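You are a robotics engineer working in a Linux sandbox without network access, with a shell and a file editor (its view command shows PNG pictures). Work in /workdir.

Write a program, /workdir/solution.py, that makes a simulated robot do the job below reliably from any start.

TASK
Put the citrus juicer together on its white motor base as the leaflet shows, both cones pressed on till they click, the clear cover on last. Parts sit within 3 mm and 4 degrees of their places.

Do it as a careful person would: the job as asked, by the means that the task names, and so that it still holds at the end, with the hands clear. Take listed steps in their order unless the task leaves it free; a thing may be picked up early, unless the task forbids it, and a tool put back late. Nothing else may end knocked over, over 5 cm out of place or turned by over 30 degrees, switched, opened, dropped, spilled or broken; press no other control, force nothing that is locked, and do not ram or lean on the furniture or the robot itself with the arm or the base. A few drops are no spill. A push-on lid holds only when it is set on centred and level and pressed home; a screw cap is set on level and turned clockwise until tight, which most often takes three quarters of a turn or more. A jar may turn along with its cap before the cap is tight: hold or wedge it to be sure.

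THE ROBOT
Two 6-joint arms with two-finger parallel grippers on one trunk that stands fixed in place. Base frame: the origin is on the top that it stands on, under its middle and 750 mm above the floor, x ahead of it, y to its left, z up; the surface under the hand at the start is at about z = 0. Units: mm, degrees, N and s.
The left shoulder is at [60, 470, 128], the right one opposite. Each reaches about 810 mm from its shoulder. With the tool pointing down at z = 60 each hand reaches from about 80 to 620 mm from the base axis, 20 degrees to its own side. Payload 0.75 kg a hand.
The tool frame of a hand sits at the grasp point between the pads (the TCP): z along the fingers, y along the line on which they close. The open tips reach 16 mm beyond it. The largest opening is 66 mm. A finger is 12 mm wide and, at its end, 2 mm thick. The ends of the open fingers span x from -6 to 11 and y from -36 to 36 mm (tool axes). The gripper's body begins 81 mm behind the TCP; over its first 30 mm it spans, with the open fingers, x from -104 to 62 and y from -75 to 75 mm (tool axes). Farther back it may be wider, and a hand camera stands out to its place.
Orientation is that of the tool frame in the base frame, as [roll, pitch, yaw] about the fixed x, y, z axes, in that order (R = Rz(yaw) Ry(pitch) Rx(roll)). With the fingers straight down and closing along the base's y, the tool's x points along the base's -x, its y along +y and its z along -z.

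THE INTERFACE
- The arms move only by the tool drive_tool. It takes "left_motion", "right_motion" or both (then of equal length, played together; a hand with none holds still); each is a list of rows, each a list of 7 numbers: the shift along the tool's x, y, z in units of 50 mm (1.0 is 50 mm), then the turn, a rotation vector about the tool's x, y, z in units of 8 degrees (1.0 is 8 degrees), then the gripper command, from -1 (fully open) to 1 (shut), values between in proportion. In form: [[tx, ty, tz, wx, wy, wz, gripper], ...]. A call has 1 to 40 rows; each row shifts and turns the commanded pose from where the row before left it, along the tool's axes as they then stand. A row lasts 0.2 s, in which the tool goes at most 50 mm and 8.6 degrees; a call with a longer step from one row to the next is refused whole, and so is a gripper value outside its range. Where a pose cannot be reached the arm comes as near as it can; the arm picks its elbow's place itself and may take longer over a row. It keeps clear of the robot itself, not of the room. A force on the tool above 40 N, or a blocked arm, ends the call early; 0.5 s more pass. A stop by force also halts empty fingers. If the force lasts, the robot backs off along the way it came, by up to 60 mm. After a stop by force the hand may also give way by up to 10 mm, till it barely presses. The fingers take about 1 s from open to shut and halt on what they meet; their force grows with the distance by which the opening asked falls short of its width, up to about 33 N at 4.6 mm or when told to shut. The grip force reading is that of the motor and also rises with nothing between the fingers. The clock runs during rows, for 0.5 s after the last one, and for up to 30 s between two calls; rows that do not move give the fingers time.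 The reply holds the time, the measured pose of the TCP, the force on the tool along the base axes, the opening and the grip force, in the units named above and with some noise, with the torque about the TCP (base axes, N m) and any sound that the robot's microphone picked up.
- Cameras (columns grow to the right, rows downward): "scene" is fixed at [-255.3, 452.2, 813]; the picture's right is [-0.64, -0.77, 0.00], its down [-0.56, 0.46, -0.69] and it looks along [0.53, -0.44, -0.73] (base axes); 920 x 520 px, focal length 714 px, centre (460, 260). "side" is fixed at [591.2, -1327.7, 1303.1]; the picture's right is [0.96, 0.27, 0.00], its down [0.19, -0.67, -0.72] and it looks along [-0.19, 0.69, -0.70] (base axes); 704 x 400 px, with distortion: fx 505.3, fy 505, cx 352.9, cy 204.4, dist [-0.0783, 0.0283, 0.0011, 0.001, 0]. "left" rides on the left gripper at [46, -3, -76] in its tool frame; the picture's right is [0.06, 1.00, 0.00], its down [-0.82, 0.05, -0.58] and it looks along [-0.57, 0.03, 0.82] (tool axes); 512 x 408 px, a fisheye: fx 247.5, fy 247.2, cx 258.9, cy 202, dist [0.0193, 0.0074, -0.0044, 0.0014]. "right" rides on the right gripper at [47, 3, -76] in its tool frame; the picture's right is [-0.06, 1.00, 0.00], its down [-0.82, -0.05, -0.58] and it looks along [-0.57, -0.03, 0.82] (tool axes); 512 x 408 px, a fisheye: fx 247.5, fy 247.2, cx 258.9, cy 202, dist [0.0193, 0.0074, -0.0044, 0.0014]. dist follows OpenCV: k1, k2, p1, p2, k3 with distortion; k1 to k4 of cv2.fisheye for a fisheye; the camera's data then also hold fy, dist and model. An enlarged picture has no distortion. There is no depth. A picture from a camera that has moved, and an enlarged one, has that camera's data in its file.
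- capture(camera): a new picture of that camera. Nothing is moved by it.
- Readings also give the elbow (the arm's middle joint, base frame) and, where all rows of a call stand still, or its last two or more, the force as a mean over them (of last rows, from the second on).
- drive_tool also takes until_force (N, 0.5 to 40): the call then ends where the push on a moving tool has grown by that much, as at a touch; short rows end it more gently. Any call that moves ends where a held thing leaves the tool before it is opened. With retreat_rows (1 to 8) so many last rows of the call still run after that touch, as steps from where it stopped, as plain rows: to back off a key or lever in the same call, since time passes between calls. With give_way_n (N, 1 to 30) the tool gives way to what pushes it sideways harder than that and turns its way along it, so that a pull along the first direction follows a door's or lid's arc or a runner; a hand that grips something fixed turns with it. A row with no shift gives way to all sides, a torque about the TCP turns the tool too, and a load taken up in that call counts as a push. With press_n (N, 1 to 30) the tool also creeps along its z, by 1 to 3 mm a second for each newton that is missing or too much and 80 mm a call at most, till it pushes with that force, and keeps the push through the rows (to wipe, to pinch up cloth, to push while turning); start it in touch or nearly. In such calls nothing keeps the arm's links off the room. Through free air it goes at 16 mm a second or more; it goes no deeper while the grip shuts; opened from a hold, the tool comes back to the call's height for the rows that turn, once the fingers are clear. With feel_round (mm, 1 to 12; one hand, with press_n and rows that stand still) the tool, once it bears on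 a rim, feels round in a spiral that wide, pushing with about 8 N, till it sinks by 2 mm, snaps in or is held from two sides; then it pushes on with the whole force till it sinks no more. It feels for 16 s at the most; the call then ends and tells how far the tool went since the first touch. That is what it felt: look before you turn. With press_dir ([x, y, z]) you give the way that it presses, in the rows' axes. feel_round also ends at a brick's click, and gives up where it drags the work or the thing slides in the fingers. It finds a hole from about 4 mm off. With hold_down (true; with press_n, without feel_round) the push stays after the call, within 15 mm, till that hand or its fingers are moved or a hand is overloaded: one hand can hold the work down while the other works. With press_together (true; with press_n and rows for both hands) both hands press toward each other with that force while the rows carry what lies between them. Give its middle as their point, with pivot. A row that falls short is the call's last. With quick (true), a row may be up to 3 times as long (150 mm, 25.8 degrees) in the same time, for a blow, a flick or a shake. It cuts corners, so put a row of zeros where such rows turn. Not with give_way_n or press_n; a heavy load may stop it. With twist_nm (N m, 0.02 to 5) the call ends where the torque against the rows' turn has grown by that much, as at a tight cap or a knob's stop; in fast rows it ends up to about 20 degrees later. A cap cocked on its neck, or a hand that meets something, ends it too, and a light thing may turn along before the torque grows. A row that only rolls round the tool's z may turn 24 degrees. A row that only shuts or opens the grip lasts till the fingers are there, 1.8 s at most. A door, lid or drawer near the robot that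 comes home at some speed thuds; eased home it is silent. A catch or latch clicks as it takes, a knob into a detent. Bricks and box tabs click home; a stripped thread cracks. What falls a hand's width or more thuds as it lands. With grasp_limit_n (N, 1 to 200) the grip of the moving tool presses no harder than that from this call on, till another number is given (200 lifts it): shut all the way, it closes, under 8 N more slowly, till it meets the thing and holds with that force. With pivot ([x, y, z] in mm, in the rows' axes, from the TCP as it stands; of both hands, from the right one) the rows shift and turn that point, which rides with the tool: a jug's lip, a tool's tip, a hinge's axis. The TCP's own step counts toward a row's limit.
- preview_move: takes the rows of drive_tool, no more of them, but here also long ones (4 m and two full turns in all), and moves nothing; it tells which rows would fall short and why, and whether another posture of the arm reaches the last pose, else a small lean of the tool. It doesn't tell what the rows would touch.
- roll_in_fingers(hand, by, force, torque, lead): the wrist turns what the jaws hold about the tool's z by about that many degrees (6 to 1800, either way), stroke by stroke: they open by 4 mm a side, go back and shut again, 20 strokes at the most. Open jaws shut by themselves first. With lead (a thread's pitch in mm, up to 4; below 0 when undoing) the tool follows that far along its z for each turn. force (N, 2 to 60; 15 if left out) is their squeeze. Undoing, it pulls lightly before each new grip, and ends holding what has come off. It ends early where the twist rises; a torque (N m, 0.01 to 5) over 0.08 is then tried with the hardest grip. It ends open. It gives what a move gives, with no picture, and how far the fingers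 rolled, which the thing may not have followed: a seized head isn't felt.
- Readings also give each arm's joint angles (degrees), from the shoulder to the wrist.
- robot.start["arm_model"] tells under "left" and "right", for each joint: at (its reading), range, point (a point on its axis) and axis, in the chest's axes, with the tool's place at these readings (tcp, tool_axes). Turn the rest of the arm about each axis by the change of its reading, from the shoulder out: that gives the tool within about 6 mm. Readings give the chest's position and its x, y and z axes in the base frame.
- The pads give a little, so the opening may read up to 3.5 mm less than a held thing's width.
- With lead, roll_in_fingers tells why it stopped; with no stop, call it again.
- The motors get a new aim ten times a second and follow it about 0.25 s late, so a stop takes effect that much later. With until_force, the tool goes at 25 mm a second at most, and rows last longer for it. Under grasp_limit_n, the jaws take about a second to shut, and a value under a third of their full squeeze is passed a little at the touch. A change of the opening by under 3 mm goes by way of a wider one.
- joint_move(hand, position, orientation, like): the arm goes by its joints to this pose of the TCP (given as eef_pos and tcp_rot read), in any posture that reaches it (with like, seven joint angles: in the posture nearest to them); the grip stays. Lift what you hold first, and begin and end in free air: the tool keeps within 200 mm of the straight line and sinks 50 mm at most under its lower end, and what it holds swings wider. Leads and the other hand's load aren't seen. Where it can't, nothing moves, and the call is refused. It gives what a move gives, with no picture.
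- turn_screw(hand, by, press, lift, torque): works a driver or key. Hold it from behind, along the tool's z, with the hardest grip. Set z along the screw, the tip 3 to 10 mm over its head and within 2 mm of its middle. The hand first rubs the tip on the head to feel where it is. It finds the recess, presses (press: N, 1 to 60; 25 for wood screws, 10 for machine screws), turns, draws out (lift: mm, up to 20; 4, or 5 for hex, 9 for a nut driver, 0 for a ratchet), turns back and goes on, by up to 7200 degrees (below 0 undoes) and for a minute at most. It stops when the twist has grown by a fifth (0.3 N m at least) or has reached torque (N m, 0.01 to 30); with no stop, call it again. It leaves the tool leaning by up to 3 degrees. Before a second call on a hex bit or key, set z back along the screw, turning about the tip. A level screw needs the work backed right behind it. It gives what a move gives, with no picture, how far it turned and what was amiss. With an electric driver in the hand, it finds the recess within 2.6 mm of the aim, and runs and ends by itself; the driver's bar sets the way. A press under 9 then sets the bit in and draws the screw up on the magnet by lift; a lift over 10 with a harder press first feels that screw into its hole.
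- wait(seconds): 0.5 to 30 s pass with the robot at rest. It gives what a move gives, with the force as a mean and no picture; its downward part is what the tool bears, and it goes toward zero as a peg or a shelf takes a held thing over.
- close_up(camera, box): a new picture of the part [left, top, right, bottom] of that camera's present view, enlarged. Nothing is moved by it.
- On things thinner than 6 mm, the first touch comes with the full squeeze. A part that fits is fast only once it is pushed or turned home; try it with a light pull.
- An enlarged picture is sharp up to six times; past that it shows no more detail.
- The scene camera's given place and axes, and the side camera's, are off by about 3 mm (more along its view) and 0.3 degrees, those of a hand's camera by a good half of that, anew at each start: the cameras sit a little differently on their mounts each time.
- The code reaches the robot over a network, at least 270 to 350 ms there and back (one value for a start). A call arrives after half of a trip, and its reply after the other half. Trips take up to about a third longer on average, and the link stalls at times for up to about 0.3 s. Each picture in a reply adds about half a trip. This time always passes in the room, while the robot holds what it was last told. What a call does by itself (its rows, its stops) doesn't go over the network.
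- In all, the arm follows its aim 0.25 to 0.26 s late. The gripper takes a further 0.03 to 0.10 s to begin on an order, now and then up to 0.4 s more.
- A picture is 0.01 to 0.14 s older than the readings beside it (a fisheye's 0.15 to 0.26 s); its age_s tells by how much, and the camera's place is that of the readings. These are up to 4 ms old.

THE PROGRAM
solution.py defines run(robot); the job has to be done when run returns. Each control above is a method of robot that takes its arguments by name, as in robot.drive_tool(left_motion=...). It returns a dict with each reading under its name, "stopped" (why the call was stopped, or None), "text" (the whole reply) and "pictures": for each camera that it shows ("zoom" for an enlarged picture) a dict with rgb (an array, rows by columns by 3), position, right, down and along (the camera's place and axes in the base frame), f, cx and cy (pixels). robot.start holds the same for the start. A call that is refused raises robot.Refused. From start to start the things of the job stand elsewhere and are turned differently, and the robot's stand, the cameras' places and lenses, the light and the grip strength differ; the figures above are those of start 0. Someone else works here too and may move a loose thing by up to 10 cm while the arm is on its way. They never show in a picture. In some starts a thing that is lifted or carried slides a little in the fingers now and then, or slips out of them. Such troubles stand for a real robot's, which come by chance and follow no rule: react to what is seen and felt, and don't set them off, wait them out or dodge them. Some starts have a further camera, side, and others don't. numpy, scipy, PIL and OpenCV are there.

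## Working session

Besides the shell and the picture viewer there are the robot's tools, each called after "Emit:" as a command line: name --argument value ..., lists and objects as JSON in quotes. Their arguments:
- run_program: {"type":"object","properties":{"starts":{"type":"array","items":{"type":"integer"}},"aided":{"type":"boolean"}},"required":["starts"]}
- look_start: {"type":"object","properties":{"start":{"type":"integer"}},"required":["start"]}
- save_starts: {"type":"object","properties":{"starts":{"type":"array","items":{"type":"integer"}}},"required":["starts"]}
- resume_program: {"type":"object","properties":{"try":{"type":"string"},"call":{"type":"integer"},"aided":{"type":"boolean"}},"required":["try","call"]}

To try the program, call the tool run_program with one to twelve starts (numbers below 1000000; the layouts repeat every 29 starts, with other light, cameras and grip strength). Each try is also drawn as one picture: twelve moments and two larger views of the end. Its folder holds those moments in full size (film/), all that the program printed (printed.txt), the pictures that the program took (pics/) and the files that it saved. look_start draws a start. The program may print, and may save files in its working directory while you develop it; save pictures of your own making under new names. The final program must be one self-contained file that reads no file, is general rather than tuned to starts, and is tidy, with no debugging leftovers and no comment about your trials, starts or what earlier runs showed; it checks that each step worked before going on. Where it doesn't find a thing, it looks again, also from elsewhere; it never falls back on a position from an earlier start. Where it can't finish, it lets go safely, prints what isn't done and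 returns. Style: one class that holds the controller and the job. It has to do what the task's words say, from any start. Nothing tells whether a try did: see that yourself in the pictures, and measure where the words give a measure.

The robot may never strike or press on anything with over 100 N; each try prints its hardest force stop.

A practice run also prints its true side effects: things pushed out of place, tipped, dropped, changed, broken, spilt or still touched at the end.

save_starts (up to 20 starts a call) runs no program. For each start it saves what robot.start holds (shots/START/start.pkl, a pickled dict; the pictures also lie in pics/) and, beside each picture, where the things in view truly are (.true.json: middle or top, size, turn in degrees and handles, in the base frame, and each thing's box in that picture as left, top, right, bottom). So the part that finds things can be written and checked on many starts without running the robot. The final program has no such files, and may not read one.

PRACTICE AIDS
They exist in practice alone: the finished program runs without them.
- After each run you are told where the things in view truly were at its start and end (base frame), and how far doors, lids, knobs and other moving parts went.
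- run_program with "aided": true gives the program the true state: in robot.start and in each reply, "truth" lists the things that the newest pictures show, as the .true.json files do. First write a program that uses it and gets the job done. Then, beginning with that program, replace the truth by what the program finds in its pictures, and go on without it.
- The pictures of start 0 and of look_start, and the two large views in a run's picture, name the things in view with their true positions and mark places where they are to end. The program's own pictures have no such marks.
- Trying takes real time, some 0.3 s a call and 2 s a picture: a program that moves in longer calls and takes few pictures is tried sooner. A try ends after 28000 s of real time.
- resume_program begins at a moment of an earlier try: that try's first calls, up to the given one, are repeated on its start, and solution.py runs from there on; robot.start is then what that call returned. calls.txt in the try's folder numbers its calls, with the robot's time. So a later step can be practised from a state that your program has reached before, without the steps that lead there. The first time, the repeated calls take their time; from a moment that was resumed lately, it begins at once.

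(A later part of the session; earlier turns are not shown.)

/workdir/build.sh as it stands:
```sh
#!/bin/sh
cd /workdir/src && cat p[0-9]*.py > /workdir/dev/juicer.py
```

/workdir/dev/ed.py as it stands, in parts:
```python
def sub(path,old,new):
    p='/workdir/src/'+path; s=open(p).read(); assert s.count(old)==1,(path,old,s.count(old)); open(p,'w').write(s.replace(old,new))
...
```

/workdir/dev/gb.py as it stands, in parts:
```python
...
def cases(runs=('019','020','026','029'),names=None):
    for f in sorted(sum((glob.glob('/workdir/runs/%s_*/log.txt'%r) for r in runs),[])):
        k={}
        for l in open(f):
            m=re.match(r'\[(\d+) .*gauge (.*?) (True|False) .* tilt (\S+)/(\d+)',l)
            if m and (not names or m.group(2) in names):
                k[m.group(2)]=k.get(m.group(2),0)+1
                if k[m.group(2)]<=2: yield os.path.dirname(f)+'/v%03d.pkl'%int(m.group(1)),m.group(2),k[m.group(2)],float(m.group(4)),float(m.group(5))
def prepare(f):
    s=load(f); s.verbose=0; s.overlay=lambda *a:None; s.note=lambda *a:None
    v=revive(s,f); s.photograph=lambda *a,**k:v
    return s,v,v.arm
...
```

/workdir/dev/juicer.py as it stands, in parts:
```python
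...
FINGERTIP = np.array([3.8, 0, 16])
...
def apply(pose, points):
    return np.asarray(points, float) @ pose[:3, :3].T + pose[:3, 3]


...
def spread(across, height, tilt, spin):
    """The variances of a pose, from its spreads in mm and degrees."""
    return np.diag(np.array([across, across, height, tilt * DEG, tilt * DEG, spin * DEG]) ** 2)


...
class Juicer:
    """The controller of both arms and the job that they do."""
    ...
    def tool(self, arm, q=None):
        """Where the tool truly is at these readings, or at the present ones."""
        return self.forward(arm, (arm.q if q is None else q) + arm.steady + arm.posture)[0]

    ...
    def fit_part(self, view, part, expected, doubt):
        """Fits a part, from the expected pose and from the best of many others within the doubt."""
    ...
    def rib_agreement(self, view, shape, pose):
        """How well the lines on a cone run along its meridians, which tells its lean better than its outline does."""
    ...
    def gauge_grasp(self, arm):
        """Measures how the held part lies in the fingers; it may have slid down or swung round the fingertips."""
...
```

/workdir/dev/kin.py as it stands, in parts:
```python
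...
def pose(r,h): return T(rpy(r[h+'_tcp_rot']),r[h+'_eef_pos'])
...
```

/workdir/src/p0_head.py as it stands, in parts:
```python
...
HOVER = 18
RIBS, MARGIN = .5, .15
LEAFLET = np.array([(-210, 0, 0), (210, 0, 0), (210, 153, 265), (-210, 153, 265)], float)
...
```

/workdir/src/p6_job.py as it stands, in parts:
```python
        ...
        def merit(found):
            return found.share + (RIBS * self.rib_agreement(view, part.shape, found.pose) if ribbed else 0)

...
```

```bash
cd /workdir; cat src/p6_job.py src/p9_tail.py; cat dev/t_gb.py dev/gb.py
```

```text
    # ---------------------------------------------------------------- handling

    def inspect(self, arm, part, least=.5):
        return self.measure(self.photograph(arm, self.surroundings(part, 12)), part, least)

    def look_round(self, arm, part):
        """Refines the known parts with one wide picture, and checks that this one still stands where it stood."""
        self.review(self.photograph(arm))
        if part.pose is None:
            raise self.Trouble(f'the {part.name} is no longer where it stood')

    def holding(self, arm):
        return arm.held is not None and .45 * arm.held.shape.width < arm.opening < arm.held.shape.width + 10

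    def rib_agreement(self, view, shape, pose):
        """How well the lines on a cone run along its meridians, which tells its lean better than its outline does."""
        radii, heights = np.transpose(shape.profile[2:])
        points = apply(pose, [self.revolve((np.interp(height, heights, radii), height), np.arange(181) * 2 * DEG)
                              for height in np.linspace(.45, .97, 14) * shape.height])
        normals, pixels = unit(np.cross(*np.gradient(points, axis=(1, 0)))), self.project(view, points)
        shown = (dot(normals, unit(view.pose[:3, 3] - points)) > .3) & (self.sample(view.blind, pixels, outside=1) == 0)
        shade = np.log(self.sample(view.image, pixels).sum(axis=2) + 30)
        lines = np.clip(np.gradient(np.gradient(shade, axis=1), axis=1), -.03, .03) * shown
        return norm(lines.sum(axis=0)) / (norm(lines) + 1e-9)

    def gauge_grasp(self, arm):
        """Measures how the held part lies in the fingers; it may have slid down or swung round the fingertips."""
        part, ribbed = arm.held, arm.held.shape.clicks
        if not self.holding(arm):
            raise self.Trouble(f'the {part.name} is not between the fingers')
        view = self.photograph(arm, self.surroundings(part, 12))
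        tool = self.tool(arm, view.q)

        def guess(swing, *spreads):
            pose = tool @ frame(FINGERTIP, turn((0, swing * DEG, 0))) @ frame(-FINGERTIP) @ arm.grasp
            lever = np.eye(6)
            lever[:3, 3:] = np.cross(np.eye(3), pose[:3, 3] - apply(tool, FINGERTIP)).T
            return pose, lever @ spread(*spreads) @ lever.T

        def merit(found):
            return found.share + (RIBS * self.rib_agreement(view, part.shape, found.pose) if ribbed else 0)

        def promise(swing):
            pose, doubt = guess(swing, 3, 4, 3, 3)
            edges = self.part_edges(view, part, pose)
            return merit(self.fit(view, lambda _: edges, pose, doubt, reaches=(16, 10, 6, 4, 3)))

        result = self.fit_part(view, part, *guess(0, 1.5, 1.5, 3, 3))
        if result.share < .7 or ribbed:
            swung = guess(max(range(-35, 36, 7), key=promise), 3, 4, 3, 3)
            sunk = guess(0, 4, 6, 3 if ribbed else 10, 8)
            slid = max((self.fit_part(view, part, *other) for other in (swung, sunk)), key=merit)
            result = slid if merit(slid) > merit(result) + MARGIN else result
        arm.gauged = result.share > .45 and result.count >= 20
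        if arm.gauged:
            arm.grasp = invert(tool) @ result.pose
        return arm.gauged

    def off_seat(self, part):
        """How far a part is beside the juicer's axis, how far above its seat, and how much it leans."""
        pose = self.whereabouts(part)
        miss = pose[:3, 3] - self.parts['base'].pose[:3, 3]
        return norm(miss[:2]), miss[2] - part.shape.seat, np.arccos(min(pose[2, 2], 1))

    def near_seat(self, part):
        beside, above, lean = self.off_seat(part)
        return beside < 4.5 and abs(above) < 3.5 and lean < 6 * DEG

    def pick(self, part):
        """Grips a part and lifts it, unless it only has to be set right on its seat."""
        shape, plan = part.shape, self.plan(part)
        arm, clear = plan.arm, self.top_of(part) - apply(part.pose @ plan.grasp, FINGERTIP)[2]

        def goal(lift=0.):
            return raised(part.pose @ plan.grasp, lift)

        for other in self.arms:
            if other is not arm:
                self.park(other)
        self.set_opening(arm, 66)
        lifts = [lift for lift in (140, 110, 80) if self.freedom(arm, self.joints_for(arm, goal(lift))) > 0]
        self.go_to(arm, goal(max(lifts + [clear + 25])), still=2)
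        self.look_round(arm, part)
        self.glide(arm, goal(clear + 25), still=2)
        if not self.inspect(arm, part).accepted:
            self.forget(part)
            raise self.Trouble(f'the {part.name} is no longer where it stood')
        self.set_opening(arm, shape.gape)
        play = min((shape.gape - shape.width - 3) / 7, 2.5)
        self.glide(arm, goal(clear + 3))
        self.settle(arm, goal(clear + 3), across=play, height=4)
        if self.lower(arm, goal(), stride=10, across=play) > 2.5:
            raise self.Trouble(f'the fingers meet something on the way to the {part.name}')
        self.look_round(arm, part)
        self.settle(arm, goal(), across=.9)
        self.set_opening(arm, 0)
        lift = not self.near_seat(part)
        part.origin = part.pose if lift else part.origin
        arm.held, arm.grasp, part.pose = part, invert(self.tool(arm)) @ part.pose, None
        if lift and self.holding(arm):
            self.glide(arm, raised(self.tool(arm), 30), speed=40, still=2)
        if not self.gauge_grasp(arm):
            raise self.Trouble(f'the {part.name} is not seen in the fingers')

    def pass_gate(self, arm, goal, gate):
        """Centres the held part over an edge and sinks it past; where it catches, tries again a little to the side."""
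        part = arm.held
        if self.whereabouts(part)[2, 3] > gate + 13:
            self.glide(arm, goal(gate + 7), speed=40)
        for radius, angle in [(0, 0)] + [(1.2 + .15 * i, 137 * i * DEG) for i in range(9)]:
            aside, point = frame((radius * np.cos(angle), radius * np.sin(angle), 0)), arm.grasp[:3, 3]
            self.settle(arm, aside @ goal(gate + 3), point, across=.6, height=2)
            left = self.lower(arm, aside @ goal(max(gate - 4, part.shape.seat)), point, stride=3.6, across=.8)
            if left < 2.2 or self.clicked():
                return
            self.gauge_grasp(arm)
            self.look_round(arm, self.parts['base'])
        raise self.Trouble(f'the {part.name} catches on the way down')

    def place(self, arm):
        """Brings the held part down on its seat, presses it on if it is a cone, and lets go."""
        part, shape, base = arm.held, arm.held.shape, self.parts['base']
        hover, yaw = self.stack_top() + HOVER, np.arctan2(*self.whereabouts(part)[1::-1, 0])

        def goal(height):
            return self.seat_of(part, height) @ yawed(yaw) @ invert(arm.grasp)

        if not self.near_seat(part):
            cost, yaw = self.placing(arm, part, arm.grasp, self.seat_of(part), hover - shape.seat)
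            if cost > 200:
                self.put_down(arm)
                raise self.Trouble(f'the {part.name} cannot be put on as it is held')
            self.go_to(arm, goal(hover), still=2)
            if not self.gauge_grasp(arm):
                raise self.Trouble(f'the {part.name} is not seen in the fingers')
            self.look_round(arm, base)
            for gate in shape.gates:
                self.pass_gate(arm, goal, gate)
        elif not shape.clicks:
            for _ in range(2):
                self.settle(arm, raised(goal(shape.seat), 3.5), arm.grasp[:3, 3], across=.5)
                self.gauge_grasp(arm)
        for _ in range(3):
            self.lower(arm, goal(shape.seat), arm.grasp[:3, 3], stride=4, across=.7)
            if shape.clicks and not self.clicked():
                self.press(arm, 3)
            self.gauge_grasp(arm)
            if self.near_seat(part) or self.clicked():
                break
            self.look_round(arm, base)
        if self.off_seat(part)[1] > 8:
            raise self.Trouble(f'the {part.name} does not go down on its seat')
        for force in (8, 13, 18) if shape.clicks else ():
            if not self.clicked() and self.near_seat(part):
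                self.press(arm, force)
                self.gauge_grasp(arm)
                part.presses += 1
        self.release(arm, shape.seat)

    def put_down(self, arm):
        """Sets the held part down where it was taken."""
        part, spot = arm.held, arm.held.origin
        cost, yaw = self.placing(arm, part, arm.grasp, frame(spot[:3, 3] * (1, 1, 0)), 40)
        if cost < 200 and spot[2, 2] > .9:
            spot = frame(spot[:3, 3] * (1, 1, 0)) @ yawed(yaw)
        self.go_to(arm, raised(spot, 40) @ invert(arm.grasp))
        self.lower(arm, spot @ invert(arm.grasp), arm.grasp[:3, 3], stride=8, across=3)
        self.release(arm, spot[2, 3])

    def release(self, arm, height):
        """Opens the fingers on a part that rests at this height, and lifts them clear of it."""
        part, pose = arm.held, self.whereabouts(arm.held)
        self.set_opening(arm, part.shape.width + 12)
        arm.held = None
        upright = turn(np.cross(pose[:3, 2], UP) * (pose[2, 2] > .8))
        self.expect(part, frame((*pose[:2, 3], height), upright @ pose[:3, :3]), spread(1.5, 1, 1, 5))
        for other in self.parts.values():
            if other.seated and other.name != 'base':
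                self.doubt[other.slot, other.slot] += spread(.5, 0, .4 if other.name == 'spindle' else 0, 2)
        self.withdraw(arm)
        self.set_opening(arm, 66)

    def withdraw(self, arm):
        """Draws a hand, and what it holds, straight up till it is above the parts round it."""
        tip = apply(self.tool(arm), FINGERTIP)
        lowest = self.surroundings(arm.held, 0)[:, 2].min() if arm.held else tip[2]
        tops = [self.top_of(part) for part in self.parts.values()
                if part.pose is not None and norm((part.pose[:3, 3] - tip)[:2]) < 110]
        rise = max(tops + [50]) + HOVER - lowest
        if rise > 2:
            self.glide(arm, raised(self.tool(arm), rise), 50 if arm.held else 100, still=1)

    def park(self, arm):
        if norm(self.miss(arm, self.home(arm), FINGERTIP)[:3]) > 30:
            self.go_to(arm, self.home(arm))

    # ---------------------------------------------------------------- the job

    def look_from_side(self, arm, part):
        """Measures a seated part against the base, in a slanting picture that shows both."""
        base = self.parts['base']
        middle = base.pose[:3, 3] + UP * self.top_of(part) / 2
        heading = np.arctan2(*(middle - arm.shoulder)[1::-1])
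        self.go_to(arm, hand_pose(middle, heading, 35 * DEG) @ frame((0, 0, -175)), still=2)
        level = turn(np.cross(part.pose[:3, 2], UP)) @ part.pose[:3, :3]
        self.expect(part, frame((*part.pose[:2, 3], part.shape.seat), level), spread(1, .2, .15, 5))
        self.review(self.photograph(arm, np.r_[self.surroundings(base, 6), self.surroundings(part, 6)]))

    def confirm(self, arm, part, tolerance):
        """Checks by eye that the part sits level, centred and low enough, and by ear that a cone has clicked."""
        self.review(self.photograph(arm))
        seen = part.pose is not None and self.inspect(arm, part, least=.45).accepted
        if part.shape.clicks and self.clicked():
            return
        if not seen:
            part.pose = None
            raise self.Trouble(f'the {part.name} is not seen in its place')
        beside, above, lean = self.off_seat(part)
        if beside > 4 or above > 2.5 or lean > 3.5 * DEG:
            raise self.Trouble(f'the {part.name} sits askew')
        if part.shape.clicks:
            if part.presses < 6 or above > .7:
                raise self.Trouble(f'the {part.name} has not clicked')
            print(f'The {part.name} is pressed down to its seat, but no click was heard.')
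        if part.name == 'cover':
            self.look_from_side(arm, part)
            if part.pose is None or self.off_seat(part)[0] > tolerance:
                raise self.Trouble(f'the {part.name} sits off centre')

    def recover(self):
        """Draws the hands back from whatever they were at."""
        for arm in self.arms:
            if arm.held and not self.holding(arm):
                arm.held.lost, arm.held = self.tool(arm)[:3, 3], None
                self.set_opening(arm, 30)
            elif arm.held and self.clicked():
                self.release(arm, arm.held.shape.seat)
            self.withdraw(arm)

    def install(self, part):
        self.heard = ''
        for attempt in range(8):
            try:
                if attempt:
                    self.recover()
                if not (part.shape.clicks and self.clicked()):
                    self.survey(part)
                    if not any(arm.held for arm in self.arms):
                        self.pick(part)
                    arm = next(arm for arm in self.arms if arm.held)
                    self.place(arm)
                    self.confirm(arm, part, tolerance=min(1.7 + .3 * attempt, 2.7))
                if part.pose is None:
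                    self.expect(part, self.seat_of(part), spread(1, .5, .5, 5))
                part.seated = True
                return
            except self.troubles as trouble:
                reason = str(trouble)
                self.note('TROUBLE', trouble)
        raise self.Trouble(reason)

    def run(self):
        try:
            for arm in self.arms:
                self.anchor(arm)
            for name in ORDER[1:]:
                self.install(self.parts[name])
        except self.troubles as trouble:
            left = ', '.join(name for name, part in self.parts.items() if not part.seated)
            print(f'Not in place: {left}; {trouble}.')
        try:
            self.recover()
            for arm in self.arms:
                if arm.held:
                    self.put_down(arm)
                self.park(arm)
        except self.troubles as trouble:
            print(f'The hands are not parked: {trouble}.')

    def note(self, *words):
        pass

def run(robot):
    Juicer(robot).run()
from gb import *
import juicer
names=sys.argv[1].split(','); step=int(sys.argv[2]); rng=np.random.default_rng(0)
if len(sys.argv)>3: juicer.RIBS,juicer.MARGIN=eval(sys.argv[3])
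S=[(0,0),(8,0),(-8,0),(20,0),(-20,0),(0,7)]
res={}
t0=time.time()
for i,(f,name,k,est,true) in enumerate([c for c in cases(names=names) if abs(c[3]-c[4])<2 or c[2]==1 and 'cone' in c[1] or c[0].endswith('57/v229.pkl')][::step]):
    if f.endswith('62/v281.pkl') or f.endswith('62/v318.pkl') or f.endswith('58/v189.pkl'): continue
    s,v,arm=prepare(f); part=arm.held; tool=s.tool(arm,v.q)
    e=tool@arm.grasp; lever=np.eye(6); lever[:3,3:]=np.cross(np.eye(3),e[:3,3]-apply(tool,FINGERTIP)).T
    ref=invert(tool)@Juicer.fit_part(s,v,part,e,lever@spread(1.5,1.5,3,3)@lever.T).pose
    row=[]
    for a,dz in S:
        arm.grasp=pivot(a)@frame((0,0,-dz))@ref; ok=Juicer.gauge_grasp(s,arm)
        d=between(tool@ref,tool@arm.grasp); row.append((norm(d[:2]),abs(d[2]),norm(d[3:5])/DEG,ok))
    res.setdefault(name,[]).append(row)
for n,r in res.items():
    r=np.array(r,float); print(n,len(r))
    for j,sl in enumerate(S): print('  ',sl,'xy mean %.1f max %.1f | z mean %.1f max %.1f | tilt mean %.1f max %.0f n>6: %d | failed %d'%(r[:,j,0].mean(),r[:,j,0].max(),r[:,j,1].mean(),r[:,j,1].max(),r[:,j,2].mean(),r[:,j,2].max(),(r[:,j,2]>6).sum(),(r[:,j,3]==0).sum()))
print(time.time()-t0)
"""gauge bench: saved gauge pictures with a trusted grasp"""
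import sys,re; sys.path.insert(0,'/workdir/dev')
from off import *
def cases(runs=('019','020','026','029'),names=None):
    for f in sorted(sum((glob.glob('/workdir/runs/%s_*/log.txt'%r) for r in runs),[])):
        k={}
        for l in open(f):
            m=re.match(r'\[(\d+) .*gauge (.*?) (True|False) .* tilt (\S+)/(\d+)',l)
            if m and (not names or m.group(2) in names):
                k[m.group(2)]=k.get(m.group(2),0)+1
                if k[m.group(2)]<=2: yield os.path.dirname(f)+'/v%03d.pkl'%int(m.group(1)),m.group(2),k[m.group(2)],float(m.group(4)),float(m.group(5))
def prepare(f):
    s=load(f); s.verbose=0; s.overlay=lambda *a:None; s.note=lambda *a:None
    v=revive(s,f); s.photograph=lambda *a,**k:v
    return s,v,v.arm
def pivot(a): return frame(FINGERTIP)@frame(rotation=turn((0,a*DEG,0)))@frame(-FINGERTIP)
```

```bash
cd /workdir/dev; cat harness.py sol_dev.py off.py ed.py; python3 -c "
from gb import *
c=list(cases())
import collections
print(collections.Counter(x[1] for x in c))"
```

```text
import sys,pickle,time,copy,json,traceback; sys.path.insert(0,'/workdir/dev')
import numpy as np, cv2
from PIL import Image
import juicer
from juicer import *
np.set_printoptions(precision=1,suppress=True,linewidth=200)
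NAMES={'base':'juicer motor base','spindle':'drive spindle','jug':'juicer jug','strainer':'pulp strainer','sweep':'pulp sweep','small cone':'small juicing cone','large cone':'large juicing cone','cover':'juicer cover','leaflet':'leaflet'}
SHORT={v:k for k,v in NAMES.items()}
def truepose(t):
    k=SHORT[t['name']]; p=np.array(t['centre'],float); p[2]=t['foot_top_z'][0]; a=np.radians(t['yaw']); u=np.array([np.cos(a),np.sin(a),0]); w=np.array([-u[1],u[0],0])
    if k=='jug': p+=u*16
    if k=='sweep': p-=u*12
    if k=='leaflet': p-=w*96
    return frame(p,turn([0,0,a]))
class Spy:
    def __init__(s,robot): s.robot=robot; s.start=robot.start; s.Refused=robot.Refused; s.n=0; s.truth={}; s.clock=0; s.take(robot.start)
    def take(s,r):
        s.clock=r.get('clock',s.clock)
        for t in r.get('truth',None) or []:
            if t['name'] in SHORT: s.truth[SHORT[t['name']]]=t
    def __getattr__(s,name):
        if name.startswith('__'): raise AttributeError(name)
        def f(**k):
            s.n+=1; r=getattr(s.robot,name)(**k); s.take(r)
            extra=[l for l in r['text'].split('\n') if l and not l.startswith(('left','right','chest','clock','truth'))]
            if 'heard' in r['text'] or r['stopped'] or name not in('capture','close_up') and extra: s.owner.note('!!',name,r['stopped'],extra)
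            return r
        return f
class Dev(Juicer):
    verbose=1; keep=True
    def __init__(s,robot):
        super().__init__(Spy(robot)); s.log=open('log.txt','w') if hasattr(robot,'capture') else sys.stdout; s.robot.owner=s
    def photograph(s,arm,points=None):
        v=super().photograph(arm,points); v.n=s.robot.n; v.drawn=None
        if s.keep: s.dump('v%03d.pkl'%v.n,view=Bag(**{**vars(v),'image':None,'logs':None,'arm':arm.name,'rgb':v.rgb}))
        return v
    def view(s,p):
        v=Juicer.view(p); v.rgb=p['rgb']; return v
    def dump(s,name,**more):
        pickle.dump(dict(arms=[Bag(**{**vars(a),'lens':None}) for a in s.arms],parts=s.parts,doubt=s.doubt,leaflet=s.leaflet,n=s.robot.n,truth=s.robot.truth,**more),open(name,'wb'))
    def checkpoint(s,name):
        s.dump('ck_%s.pkl'%name.replace(' ','_'),start=s.robot.start); s.note('checkpoint',name)
    def restore(s,path):
        d=pickle.load(open(path,'rb')); s.arms,s.parts,s.doubt,s.leaflet=d['arms'],d['parts'],d['doubt'],d['leaflet']; s.robot.n=d['n']; s.robot.truth={**d['truth'],**s.robot.truth}; s.robot.start=d['start']
        for p in s.parts.values(): p.shape=SHAPES[p.name]
    def overlay(s,v,r):
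        if not hasattr(r,'edges') or not hasattr(v,'n'): return
        if v.drawn is None:
            v.drawn=cv2.resize(v.rgb,None,fx=1.5,fy=1.5,interpolation=cv2.INTER_CUBIC)
        u=s.project(v,apply(r.pose,r.edges[:,:3]))
        for a,g,iv in zip(u,r.good,r.in_view):
            if iv: cv2.circle(v.drawn,(int(a[0]*1.5),int(a[1]*1.5)),1,(0,255,255) if g else (255,0,0),-1)
        Image.fromarray(v.drawn).save('o%03d.jpg'%v.n,quality=88)
    def fit_part(s,v,part,e,d,**k):
        r=super().fit_part(v,part,e,d,**k); s.overlay(v,r); s.last=r; return r
    def err(s,name,pose):
        t=s.robot.truth.get(name)
        if not t: return ''
        per={'jug':360,'sweep':120}.get(name); yaw=' yaw %.0f'%((np.degrees(np.arctan2(pose[1,0],pose[0,0]))-t['yaw']+per/2)%per-per/2) if per else ''
        return 'err %s tilt %.1f/%s'%(pose[:3,3]-truepose(t)[:3,3],np.degrees(np.arccos(min(1,pose[2,2]))),t['tilt'])+yaw
    def measure(s,v,part,*a,**k):
        old=part.pose; r=super().measure(v,part,*a,**k)
        if s.verbose and r.shown>5: s.note(' ',v.arm.name[0],'measure',part.name,'share %.2f n %d seen %.1f surp %.1f'%(r.share,r.count,r.seen,r.surprise),'OK' if r.accepted else 'NO','shift',between(old,r.pose)*np.r_[1,1,1,[1/DEG]*3],s.err(part.name,part.pose))
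        return r
    def gauge_grasp(s,arm,*a,**k):
        old=arm.grasp; ok=super().gauge_grasp(arm,*a,**k); r=s.last
        s.note('  gauge',arm.held.name,ok,'share %.2f n %d'%(r.share,r.count),'change(tool)',between(old,arm.grasp)*np.r_[1,1,1,[1/DEG]*3],'opening',arm.opening,s.err(arm.held.name,s.whereabouts(arm.held)))
        return ok
    def nudge(s,arm,goal,point,*a,**k):
        q=arm.q; b=s.miss(arm,goal,point); super().nudge(arm,goal,point,*a,**k)
        if s.verbose>1: s.note('    nudge',b[:3],'->',s.miss(arm,goal,point)*np.r_[1,1,1,[1/DEG]*3],'way',arm.way,'bias',(arm.bias/DEG*10).round().astype(int))
    def plan(s,part,*a,**k):
        t=time.time(); p=super().plan(part,*a,**k); s.note('plan',part.name,p.arm.name,'lean %.0f cost %.1f'%(p.lean/DEG,p.cost),'q',s.joints_for(p.arm,part.pose@p.grasp)/DEG,'%.1fs'%(time.time()-t)); return p
    def note(s,*w):
        print('[%d %.0fs]'%(s.robot.n,s.robot.clock),*[round(x,2) if isinstance(x,float) else x for x in w],file=s.log,flush=True)
        if w[0] in('TROUBLE','!!'): print('[%d %.0fs]'%(s.robot.n,s.robot.clock),*w)
        if w[0]=='TROUBLE':
            if not isinstance(w[1],RuntimeError): traceback.print_exc()
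            s.checkpoint('trouble%d'%s.robot.n)
    def install(s,part):
        s.checkpoint(part.name); super().install(part)
        t=s.robot.truth.get(part.name); b=s.robot.truth.get('base')
        s.note('DONE',part.name,'est',(part.pose-s.parts['base'].pose)[:3,3] if part.pose is not None else None,*(('true',(truepose(t)-truepose(b))[:3,3],t['tilt']) if t and b else ()))
    def identify(s,part,views):
        super().identify(part,views); s.note('identify',part.name,None if part.pose is None else (part.pose[:3,3],s.err(part.name,part.pose)))
    def pass_gate(s,arm,goal,gate):
        n=s.robot.n; super().pass_gate(arm,goal,gate); s.note('  gate',gate,'calls',s.robot.n-n,s.whereabouts(arm.held)[:3,3])
    def press(s,arm,force):
        a=s.tool(arm); super().press(arm,force); s.note('  press',force,between(a,s.tool(arm))[:3],s.clicked())
    def release(s,arm,h):
        s.note('  release',arm.held.name,s.whereabouts(arm.held)[:3,3]-s.seat_of(arm.held)[:3,3]); super().release(arm,h)
class Dropper(Dev):
    """practice only: lets go of parts on their way, to try the recovery"""
    drops={}; until=None
    def follow(s,arm,path,still=0):
        if arm.held and arm.held.name in s.drops and len(path)>12:
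            share,tilt=s.drops.pop(arm.held.name); k=int(share*len(path)); super().follow(arm,path[:k])
            if tilt:
                t=s.tool(arm); s.swing(arm,[s.joints_for(arm,frame(t[:3,3],t[:3,:3]@turn((0,-tilt*DEG,0))))])
            s.note('!!','drop',arm.held.name,s.whereabouts(arm.held)[:3,3])
            s.set_opening(arm,arm.held.shape.width+14); s.set_opening(arm,0); raise RuntimeError('dropped')
        super().follow(arm,path,still)
    def install(s,part):
        if s.until and ORDER.index(part.name)>ORDER.index(s.until): return
        super().install(part)
    def note(s,*w):
        super().note(*w)
        if w[0]=='identify' and s.surveys>1:
            t=s.robot.truth.get(w[1]); print('  identify',w[1:],{k:t[k] for k in ('centre','tilt','yaw')})
import sys; sys.path.insert(0,'/workdir/dev')
from harness import *
def run(robot):
    s=Dev(robot); s.verbose=2; s.run()
import sys,glob,os; sys.path.insert(0,'/workdir/dev')
from harness import *
class Fake:
    Refused=Exception
def load(path):
    d=pickle.load(open(path,'rb')); f=Fake()
    f.start=d.get('start') or pickle.load(open(sorted(glob.glob(os.path.dirname(path)+'/ck_*.pkl'))[0],'rb'))['start']
    s=Dev(f); s.arms,s.parts,s.doubt,s.leaflet=d['arms'],d['parts'],d['doubt'],d['leaflet']; s.robot.truth=d['truth']
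    for p in s.parts.values(): p.shape=SHAPES[p.name]
    s.saved=d.get('view')
    return s
def survey(run):
    """controller in the state after the mount calibration, and the wide views"""
    s=load(run+'/ck_end.pkl'); views=[]
    for f in sorted(glob.glob(run+'/v*.pkl')):
        v=pickle.load(open(f,'rb'))['view']
        if v.fisheye is None: continue
        v.image=cv2.GaussianBlur(v.rgb.astype(np.float32),(0,0),.8); v.logs=np.log(cv2.GaussianBlur(v.image,(0,0),1.2)+10); v.arm=s.arms[v.arm=='right']; s.correct(v); views.append(v)
    s.overlay=lambda *a:None
    return s,views
def revive(s,f):
    v=pickle.load(open(f,'rb'))['view']
    v.image=cv2.GaussianBlur(v.rgb.astype(np.float32),(0,0),.8); v.logs=np.log(cv2.GaussianBlur(v.image,(0,0),1.2)+10); v.arm=s.arms[v.arm=='right']; s.correct(v); v.masks={}; v.arm.table=getattr(v.arm,'table',np.log([202.,162,116])); s.find_table_colour(v); return v
def first_survey(run):
    fs=[f for f in sorted(glob.glob(run+'/v*.pkl'))[:8] if pickle.load(open(f,'rb'))['view'].fisheye is not None][:6]
    s=load(fs[-1]); s.overlay=lambda *a:None; s.verbose=0
    return s,[revive(s,f) for f in fs]
RUNS=[r for r in sorted(glob.glob('/workdir/runs/0*')) if int(os.path.basename(r)[:3])>=18 and len(glob.glob(r+'/v*.pkl'))>=8]
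def sub(path,old,new):
    p='/workdir/src/'+path; s=open(p).read(); assert s.count(old)==1,(path,old,s.count(old)); open(p,'w').write(s.replace(old,new))
def method(path,name,new):
    """replaces a method (with its decorator)"""
    import re
    p='/workdir/src/'+path; s=open(p).read()
    m=re.search(r'(    @staticmethod\n)?    def %s\(.*?(?=\n    @staticmethod\n|\n    def |\n    # ----|\Z)'%name,s,re.S); assert m,name
    open(p,'w').write(s[:m.start()]+new.strip('\n')+'\n'+s[m.end():])
Counter({'spindle': 48, 'jug': 48, 'strainer': 48, 'sweep': 48, 'small cone': 46, 'large cone': 46, 'cover': 44})
```

```bash
cd /workdir/dev; export OMP_NUM_THREADS=1; (timeout 550 python3 t_gb.py "small cone" 2 > /tmp/g1.txt 2>&1 &) ; timeout 550 python3 t_gb.py "large cone" 2 > /tmp/g2.txt 2>&1; sleep 5; cat /tmp/g1.txt /tmp/g2.txt
```

```text
large cone 23
   (0, 0) xy mean 0.1 max 0.2 | z mean 0.1 max 0.5 | tilt mean 0.4 max 1 n>6: 0 | failed 0
   (8, 0) xy mean 0.5 max 1.3 | z mean 0.4 max 1.2 | tilt mean 2.9 max 7 n>6: 7 | failed 0
   (-8, 0) xy mean 0.2 max 0.7 | z mean 0.3 max 0.8 | tilt mean 1.8 max 7 n>6: 2 | failed 0
   (20, 0) xy mean 0.2 max 0.5 | z mean 0.2 max 0.8 | tilt mean 1.3 max 5 n>6: 0 | failed 0
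   (-20, 0) xy mean 0.1 max 0.2 | z mean 0.2 max 1.2 | tilt mean 0.4 max 1 n>6: 0 | failed 0
   (0, 7) xy mean 0.1 max 0.2 | z mean 0.1 max 0.8 | tilt mean 0.5 max 1 n>6: 0 | failed 0
245.72633838653564
```

```bash
cd /workdir/dev; export OMP_NUM_THREADS=1; sleep 20; cat /tmp/g1.txt; (timeout 550 python3 t_gb.py "spindle,jug,strainer" 6 > /tmp/g3.txt 2>&1 &) ; timeout 530 python3 t_gb.py "sweep,cover" 4 > /tmp/g4.txt 2>&1; sleep 5; cat /tmp/g3.txt /tmp/g4.txt
```

```text
small cone 23
   (0, 0) xy mean 0.0 max 0.2 | z mean 0.2 max 2.4 | tilt mean 0.9 max 12 n>6: 1 | failed 0
   (8, 0) xy mean 0.0 max 0.2 | z mean 0.2 max 0.6 | tilt mean 1.2 max 8 n>6: 2 | failed 0
   (-8, 0) xy mean 0.1 max 0.2 | z mean 0.3 max 2.3 | tilt mean 2.0 max 12 n>6: 1 | failed 0
   (20, 0) xy mean 0.1 max 0.2 | z mean 0.3 max 2.3 | tilt mean 2.0 max 12 n>6: 1 | failed 0
   (-20, 0) xy mean 0.1 max 0.3 | z mean 0.3 max 2.5 | tilt mean 1.2 max 13 n>6: 1 | failed 0
   (0, 7) xy mean 0.1 max 1.4 | z mean 0.3 max 1.6 | tilt mean 0.7 max 2 n>6: 0 | failed 0
289.0158998966217
sweep 22
   (0, 0) xy mean 0.1 max 0.2 | z mean 0.1 max 0.3 | tilt mean 0.3 max 1 n>6: 0 | failed 0
   (8, 0) xy mean 0.9 max 1.5 | z mean 1.0 max 1.8 | tilt mean 2.6 max 4 n>6: 0 | failed 0
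   (-8, 0) xy mean 0.9 max 1.5 | z mean 1.6 max 4.1 | tilt mean 3.8 max 7 n>6: 4 | failed 0
   (20, 0) xy mean 0.2 max 0.6 | z mean 0.2 max 0.6 | tilt mean 0.8 max 2 n>6: 0 | failed 0
   (-20, 0) xy mean 0.4 max 4.5 | z mean 0.7 max 11.5 | tilt mean 1.7 max 20 n>6: 1 | failed 0
   (0, 7) xy mean 0.2 max 0.5 | z mean 0.5 max 1.0 | tilt mean 1.3 max 2 n>6: 0 | failed 0
247.79349517822266
```

```bash
cd /workdir/dev; export OMP_NUM_THREADS=1; cat /tmp/g3.txt; cat > t_gb2.py <<'E'
from gb import *
import juicer
names=sys.argv[1].split(',')
for f,name,k,est,true in cases(names=names):
    s,v,arm=prepare(f); old=arm.grasp; tool=s.tool(arm,v.q)
    e=tool@arm.grasp; lever=np.eye(6); lever[:3,3:]=np.cross(np.eye(3),e[:3,3]-apply(tool,FINGERTIP)).T
    r=Juicer.fit_part(s,v,arm.held,e,lever@spread(1.5,1.5,3,3)@lever.T)
    ok=Juicer.gauge_grasp(s,arm); p=tool@arm.grasp
    t=np.degrees(np.arccos(p[2,2])); t0=np.degrees(np.arccos(r.pose[2,2]))
    if abs(t-t0)>1 or abs(t-true)>4: print(f[-26:],name,k,'plain %.1f share %.2f rib %.2f | new %.1f rib %.2f true %.0f'%(t0,r.share,s.rib_agreement(v,arm.held.shape,r.pose),t,s.rib_agreement(v,arm.held.shape,p),true),ok,flush=True)
E
(timeout 550 python3 t_gb2.py "small cone" > /tmp/g1.txt 2>&1 &) ; timeout 530 python3 t_gb2.py "large cone" > /tmp/g2.txt 2>&1; sleep 20; cat /tmp/g1.txt /tmp/g2.txt /tmp/g3.txt
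```

```text
/runs/019_start44/v217.pkl small cone 2 plain 2.1 share 0.82 rib 1.44 | new 6.2 rib 2.39 true 7 True
/runs/029_start62/v281.pkl large cone 2 plain 0.4 share 0.67 rib 1.42 | new 13.7 rib 2.64 true 13 True
spindle 24
   (0, 0) xy mean 0.0 max 0.2 | z mean 0.1 max 0.5 | tilt mean 0.1 max 1 n>6: 0 | failed 0
   (8, 0) xy mean 0.3 max 4.3 | z mean 0.3 max 1.8 | tilt mean 0.4 max 4 n>6: 0 | failed 0
   (-8, 0) xy mean 0.1 max 0.8 | z mean 0.3 max 2.1 | tilt mean 0.3 max 3 n>6: 0 | failed 0
   (20, 0) xy mean 0.1 max 0.8 | z mean 0.3 max 2.1 | tilt mean 0.2 max 3 n>6: 0 | failed 0
   (-20, 0) xy mean 0.1 max 0.7 | z mean 0.3 max 1.8 | tilt mean 0.2 max 3 n>6: 0 | failed 0
   (0, 7) xy mean 0.9 max 6.5 | z mean 2.9 max 7.5 | tilt mean 1.0 max 5 n>6: 0 | failed 0
308.1808123588562
```

```bash
cd /workdir/dev; export OMP_NUM_THREADS=1; python3 - <<'E'
from ed import *
sub('p6_job.py',"if result.share < .7 or ribbed:","if result.share < .9 or ribbed:")
sub('p6_job.py',"merit(result) + MARGIN else","merit(result) + (.15 if ribbed else MARGIN) else")
sub('p0_head.py',"RIBS, MARGIN = .5, .15","RIBS, MARGIN = .5, .06")
E
../build.sh; (timeout 560 python3 t_gb.py "spindle,jug,strainer" 7 > /tmp/g3.txt 2>&1 &) ; timeout 530 python3 t_gb.py "sweep,cover" 5 > /tmp/g4.txt 2>&1; sleep 45; cat /tmp/g3.txt /tmp/g4.txt
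```

```text
sweep 9
   (0, 0) xy mean 0.1 max 0.2 | z mean 0.1 max 0.2 | tilt mean 0.3 max 1 n>6: 0 | failed 0
   (8, 0) xy mean 0.7 max 1.3 | z mean 0.6 max 1.5 | tilt mean 2.2 max 4 n>6: 0 | failed 0
   (-8, 0) xy mean 0.8 max 1.5 | z mean 0.6 max 1.4 | tilt mean 2.3 max 4 n>6: 0 | failed 0
   (20, 0) xy mean 0.3 max 0.8 | z mean 0.3 max 0.6 | tilt mean 1.0 max 2 n>6: 0 | failed 0
   (-20, 0) xy mean 0.2 max 1.3 | z mean 0.1 max 0.3 | tilt mean 0.7 max 3 n>6: 0 | failed 0
   (0, 7) xy mean 0.3 max 0.5 | z mean 0.5 max 0.9 | tilt mean 1.3 max 2 n>6: 0 | failed 0
cover 9
   (0, 0) xy mean 0.0 max 0.0 | z mean 0.0 max 0.1 | tilt mean 0.0 max 0 n>6: 0 | failed 0
   (8, 0) xy mean 0.2 max 0.3 | z mean 0.1 max 0.2 | tilt mean 0.3 max 0 n>6: 0 | failed 0
   (-8, 0) xy mean 0.1 max 0.2 | z mean 0.0 max 0.1 | tilt mean 0.2 max 0 n>6: 0 | failed 0
   (20, 0) xy mean 0.1 max 0.2 | z mean 0.1 max 0.2 | tilt mean 0.2 max 0 n>6: 0 | failed 0
   (-20, 0) xy mean 0.1 max 0.1 | z mean 0.1 max 0.1 | tilt mean 0.2 max 0 n>6: 0 | failed 0
   (0, 7) xy mean 0.0 max 0.1 | z mean 0.1 max 0.2 | tilt mean 0.1 max 0 n>6: 0 | failed 0
214.53263878822327
```

```bash
cd /workdir; cat /tmp/g3.txt; grep -n "plan sweep" -A60 runs/029_start64/log.txt | cut -c1-210 | head -75
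```

```text
194:[162 307s] plan sweep left lean -10 cost 1.2 q [ 38.1  24.1  99.4  -2.8  68.3 -18.2] 3.0s
195-[165 318s]   l measure sweep share 1.00 n 83 seen 1.0 surp 0.6 OK shift [-0.5  0.5 -0.   0.   0.   0.4] err [ 7.2 -1.1 -0. ] tilt 0.0/0 yaw 0
196-[167 322s]   l measure sweep share 0.91 n 116 seen 1.0 surp 0.9 OK shift [ 0.1  0.5  0.2 -0.2 -0.1  0.2] err [ 7.3 -0.8  0. ] tilt 0.0/0 yaw 0
197-[170 328s]     nudge [ -0.2   0.6 -10. ] -> [ 0.1 -0.6  1.1  0.2  0.1 -0.1] way [ 0.  1.  1. -1. -1.  0.] bias [ 0 -2  0 -1  4 -1]
198-[171 330s]     nudge [ 0.1 -0.6 -3. ] -> [ 1.1 -1.2  0.  -0.1 -0.3 -0.1] way [ 0.   1.   0.3  1.  -1.   0. ] bias [ 0 -2 -1  0  2 -1]
199-[172 330s]   l measure sweep share 0.98 n 115 seen 1.0 surp 0.7 OK shift [ 0.1 -0.1  0.3 -0.1 -0.1 -0.1] err [ 7.3 -0.9  0. ] tilt 0.0/0 yaw 0
200-[173 332s]     nudge [ 1.1 -1.3  0.1] -> [ 1.1 -1.3  0.1 -0.  -0.3 -0.2] way [ 0.   0.7  0.3  1.  -1.   0. ] bias [ 0 -2 -1  0 -1  0]
201-[174 333s]     nudge [ 1.1 -1.3  0.1] -> [ 1.1 -1.3  0.2 -0.1 -0.3 -0.5] way [ 0.   0.7  0.3  1.  -1.   0. ] bias [ 0 -3  0  0 -3 -2]
202-[175 334s]     nudge [ 1.1 -1.3  0.2] -> [ 1.  -1.2  0.3 -0.1 -0.2 -0.6] way [ 0.   0.7  0.3  1.  -1.   0. ] bias [ 0 -2 -1  1 -5 -3]
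203-[176 336s]     nudge [ 1.  -1.2  0.3] -> [ 0.9 -1.2  0.3 -0.  -0.2 -0.7] way [ 0.   0.7  0.3  1.  -1.   0. ] bias [ 0 -2 -1  1 -6 -3]
204-[177 337s]     nudge [ 0.9 -1.2  0.3] -> [ 0.8 -0.8  0.1  0.  -0.2 -0.7] way [ 0.   0.7  0.3  1.  -1.   0. ] bias [ 0 -2  0  1 -6 -3]
205-[178 338s]     nudge [ 0.8 -0.8  0.1] -> [ 0.6 -0.7  0.2  0.1 -0.1 -1. ] way [ 0.   0.7  0.3  1.  -1.   0. ] bias [ 0 -2  0  1 -6 -4]
206-[179 340s]     nudge [ 0.6 -0.7  0.2] -> [ 0.6 -0.7  0.2  0.1 -0.2 -0.6] way [ 0.   0.7  0.3  0.  -1.  -1. ] bias [ 0 -2 -1  1 -6 -5]
207-[180 341s]     nudge [ 0.6 -0.7  0.2] -> [ 0.5 -0.7  0.1  0.2 -0.1 -0.6] way [ 0.   0.7  0.3  0.  -1.  -0. ] bias [ 0 -2 -1  1 -6 -5]
208-[183 345s]   gauge sweep False share 0.29 n 34 change(tool) [0. 0. 0. 0. 0. 0.] opening 2.3 err [ 0.9 -2.3 43.6] tilt 0.4/24 yaw -3
209-[183 345s] TROUBLE the sweep is not seen in the fingers
210-[183 345s] checkpoint trouble183
211-[186 357s]   gauge sweep False share 0.29 n 30 change(tool) [0. 0. 0. 0. 0. 0.] opening 2.3 err [10.7 -5.7 42. ] tilt 0.5/24 yaw -2
212-[186 357s] TROUBLE the sweep is not seen in the fingers
213-[186 357s] checkpoint trouble186
214-[188 361s]   gauge sweep False share 0.37 n 32 change(tool) [0. 0. 0. 0. 0. 0.] opening 2.3 err [10.6 -5.8 41.4] tilt 0.2/24 yaw -2
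215-[188 361s] TROUBLE the sweep is not seen in the fingers
216-[188 361s] checkpoint trouble188
217-[190 365s]   gauge sweep False share 0.38 n 33 change(tool) [0. 0. 0. 0. 0. 0.] opening 2.3 err [10.9 -6.1 42. ] tilt 0.2/24 yaw -2
218-[190 365s] TROUBLE the sweep is not seen in the fingers
219-[190 365s] checkpoint trouble190
220-[192 369s]   gauge sweep False share 0.36 n 31 change(tool) [0. 0. 0. 0. 0. 0.] opening 2.3 err [10.7 -5.6 41.2] tilt 0.4/23 yaw -2
221-[192 369s] TROUBLE the sweep is not seen in the fingers
222-[192 369s] checkpoint trouble192
223-[194 373s]   gauge sweep False share 0.39 n 34 change(tool) [0. 0. 0. 0. 0. 0.] opening 2.3 err [10.5 -5.5 41.6] tilt 0.1/23 yaw -2
224-[194 373s] TROUBLE the sweep is not seen in the fingers
225-[194 373s] checkpoint trouble194
226-[196 376s]   gauge sweep False share 0.39 n 34 change(tool) [0. 0. 0. 0. 0. 0.] opening 2.3 err [10.5 -5.6 41.1] tilt 0.4/24 yaw -2
227-[196 376s] TROUBLE the sweep is not seen in the fingers
228-[196 376s] checkpoint trouble196
229-[198 380s]   gauge sweep False share 0.33 n 29 change(tool) [0. 0. 0. 0. 0. 0.] opening 2.3 err [11.1 -5.1 40.6] tilt 0.4/23 yaw -2
230-[198 380s] TROUBLE the sweep is not seen in the fingers
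231-[198 380s] checkpoint trouble198
232-[200 391s]     nudge [ 1.9  0.1 -8. ] -> [-0.5 -0.6 -0.8 -0.3  0.1  0.8] way [-0.   1.   0.3 -1.  -1.  -1. ] bias [-1 -2  1  0  2 -1]
233-[201 393s]     nudge [-0.5 -0.6 -8. ] -> [-0.3  0.3 -1.8  0.   0.2  0.8] way [-0.  1.  1.  1. -1. -0.] bias [-1 -1  1  0  1  0]
234-[202 394s]     nudge [-0.3  0.3 -8. ] -> [-1.3  0.8 -1.8  0.3  0.6  0.8] way [-0.  1.  1.  0. -1. -0.] bias [-1  2  1  0  3  0]
235-[203 396s]     nudge [-1.3  0.8 -8. ] -> [-0.3  0.   0.3 -0.1 -0.1  0.8] way [-0.   1.   0.3  0.  -1.  -0. ] bias [-1  2  0  0  4  0]
236-[204 398s]     nudge [-0.3  0.  -8. ] -> [ 1.1 -0.6 -0.5 -0.5 -0.7  0.5] way [-0.  1.  1.  0. -1.  1.] bias [-1  0  3 -1 -2  0]
237-[205 399s]     nudge [ 1.1 -0.6 -4. ] -> [ 1.  -0.5 -2.4 -0.1 -0.1  0.5] way [-0.   0.7  1.   0.  -1.   0. ] bias [-1  2  3 -1 -4  0]
238-[206 401s]     nudge [ 1.  -0.5 -2.4] -> [ 0.7 -0.3 -2.2 -0.1  0.1  0.5] way [-0.   1.   0.3  0.  -1.   0. ] bias [-1  4  2  0 -6  0]
239-[207 402s]     nudge [ 0.7 -0.3 -2.2] -> [ 0.2 -0.3 -2.2 -0.   0.2  0.5] way [-0.   1.   0.3  0.  -1.   0. ] bias [-1  6  2  0 -6  0]
240-[208 403s]     nudge [ 0.2 -0.3 -2.2] -> [-0.2  0.1 -2.1  0.   0.3  0.4] way [-0.   1.   0.3  0.  -1.   1. ] bias [-1  6  3  0 -6  1]
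241-[208 403s]   release sweep [ 105.6  327.2 -101.9]
```

```bash
cd /workdir; cat /tmp/g3.txt; ls runs/029_start64 | head -5; ls runs/029_start64/film; python3 dev/mont.py 029_start64 0.7 3 165 167 172 183 186 190 2>&1 | tail -1; cat dev/mont.py
```

```text
calls.txt
ck_jug.pkl
ck_spindle.pkl
ck_strainer.pkl
ck_sweep.pkl
00_0s.png
01_20s.png
02_72s.png
03_94s.png
04_116s.png
05_140s.png
06_167s.png
07_197s.png
08_237s.png
09_303s.png
10_358s.png
11_412s.png
ValueError: max() iterable argument is empty
import sys,glob; sys.path.insert(0,'/workdir/dev')
from vis import montage
from PIL import Image,ImageDraw
d=sys.argv[1]; sc=float(sys.argv[2]); cols=int(sys.argv[3]); ims=[]
fs=[f for n in sys.argv[4:] for f in (glob.glob('%s/o%03d.jpg'%(d,int(n))) if n.isdigit() else sorted(glob.glob(d+'/'+n)))]
for f in fs:
    im=Image.open(f).convert('RGB'); im=im.resize((int(im.width*sc),int(im.height*sc)),Image.LANCZOS); ImageDraw.Draw(im).text((4,4),f.split('/')[-1],fill=(255,255,0)); ims.append(im)
montage(ims,cols,'/workdir/pics/m.png'); print(len(ims))
```

```bash
cd /workdir; python3 dev/mont.py runs/029_start64 0.7 3 165 167 172 183 186 film/10_358s.png 2>&1 | tail -1; grep -n "^17[0-9]\|^18[0-3]" runs/029_start64/calls.txt | cut -c1-200 | head; cat /tmp/g3.txt
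```

```text
6
170:170 328.3 s drive_tool
171:171 329.8 s drive_tool
172:172 330.2 s capture
173:173 331.9 s drive_tool
174:174 333.2 s drive_tool
175:175 334.5 s drive_tool
176:176 335.8 s drive_tool
177:177 337.1 s drive_tool
178:178 338.4 s drive_tool
179:179 339.6 s drive_tool
```

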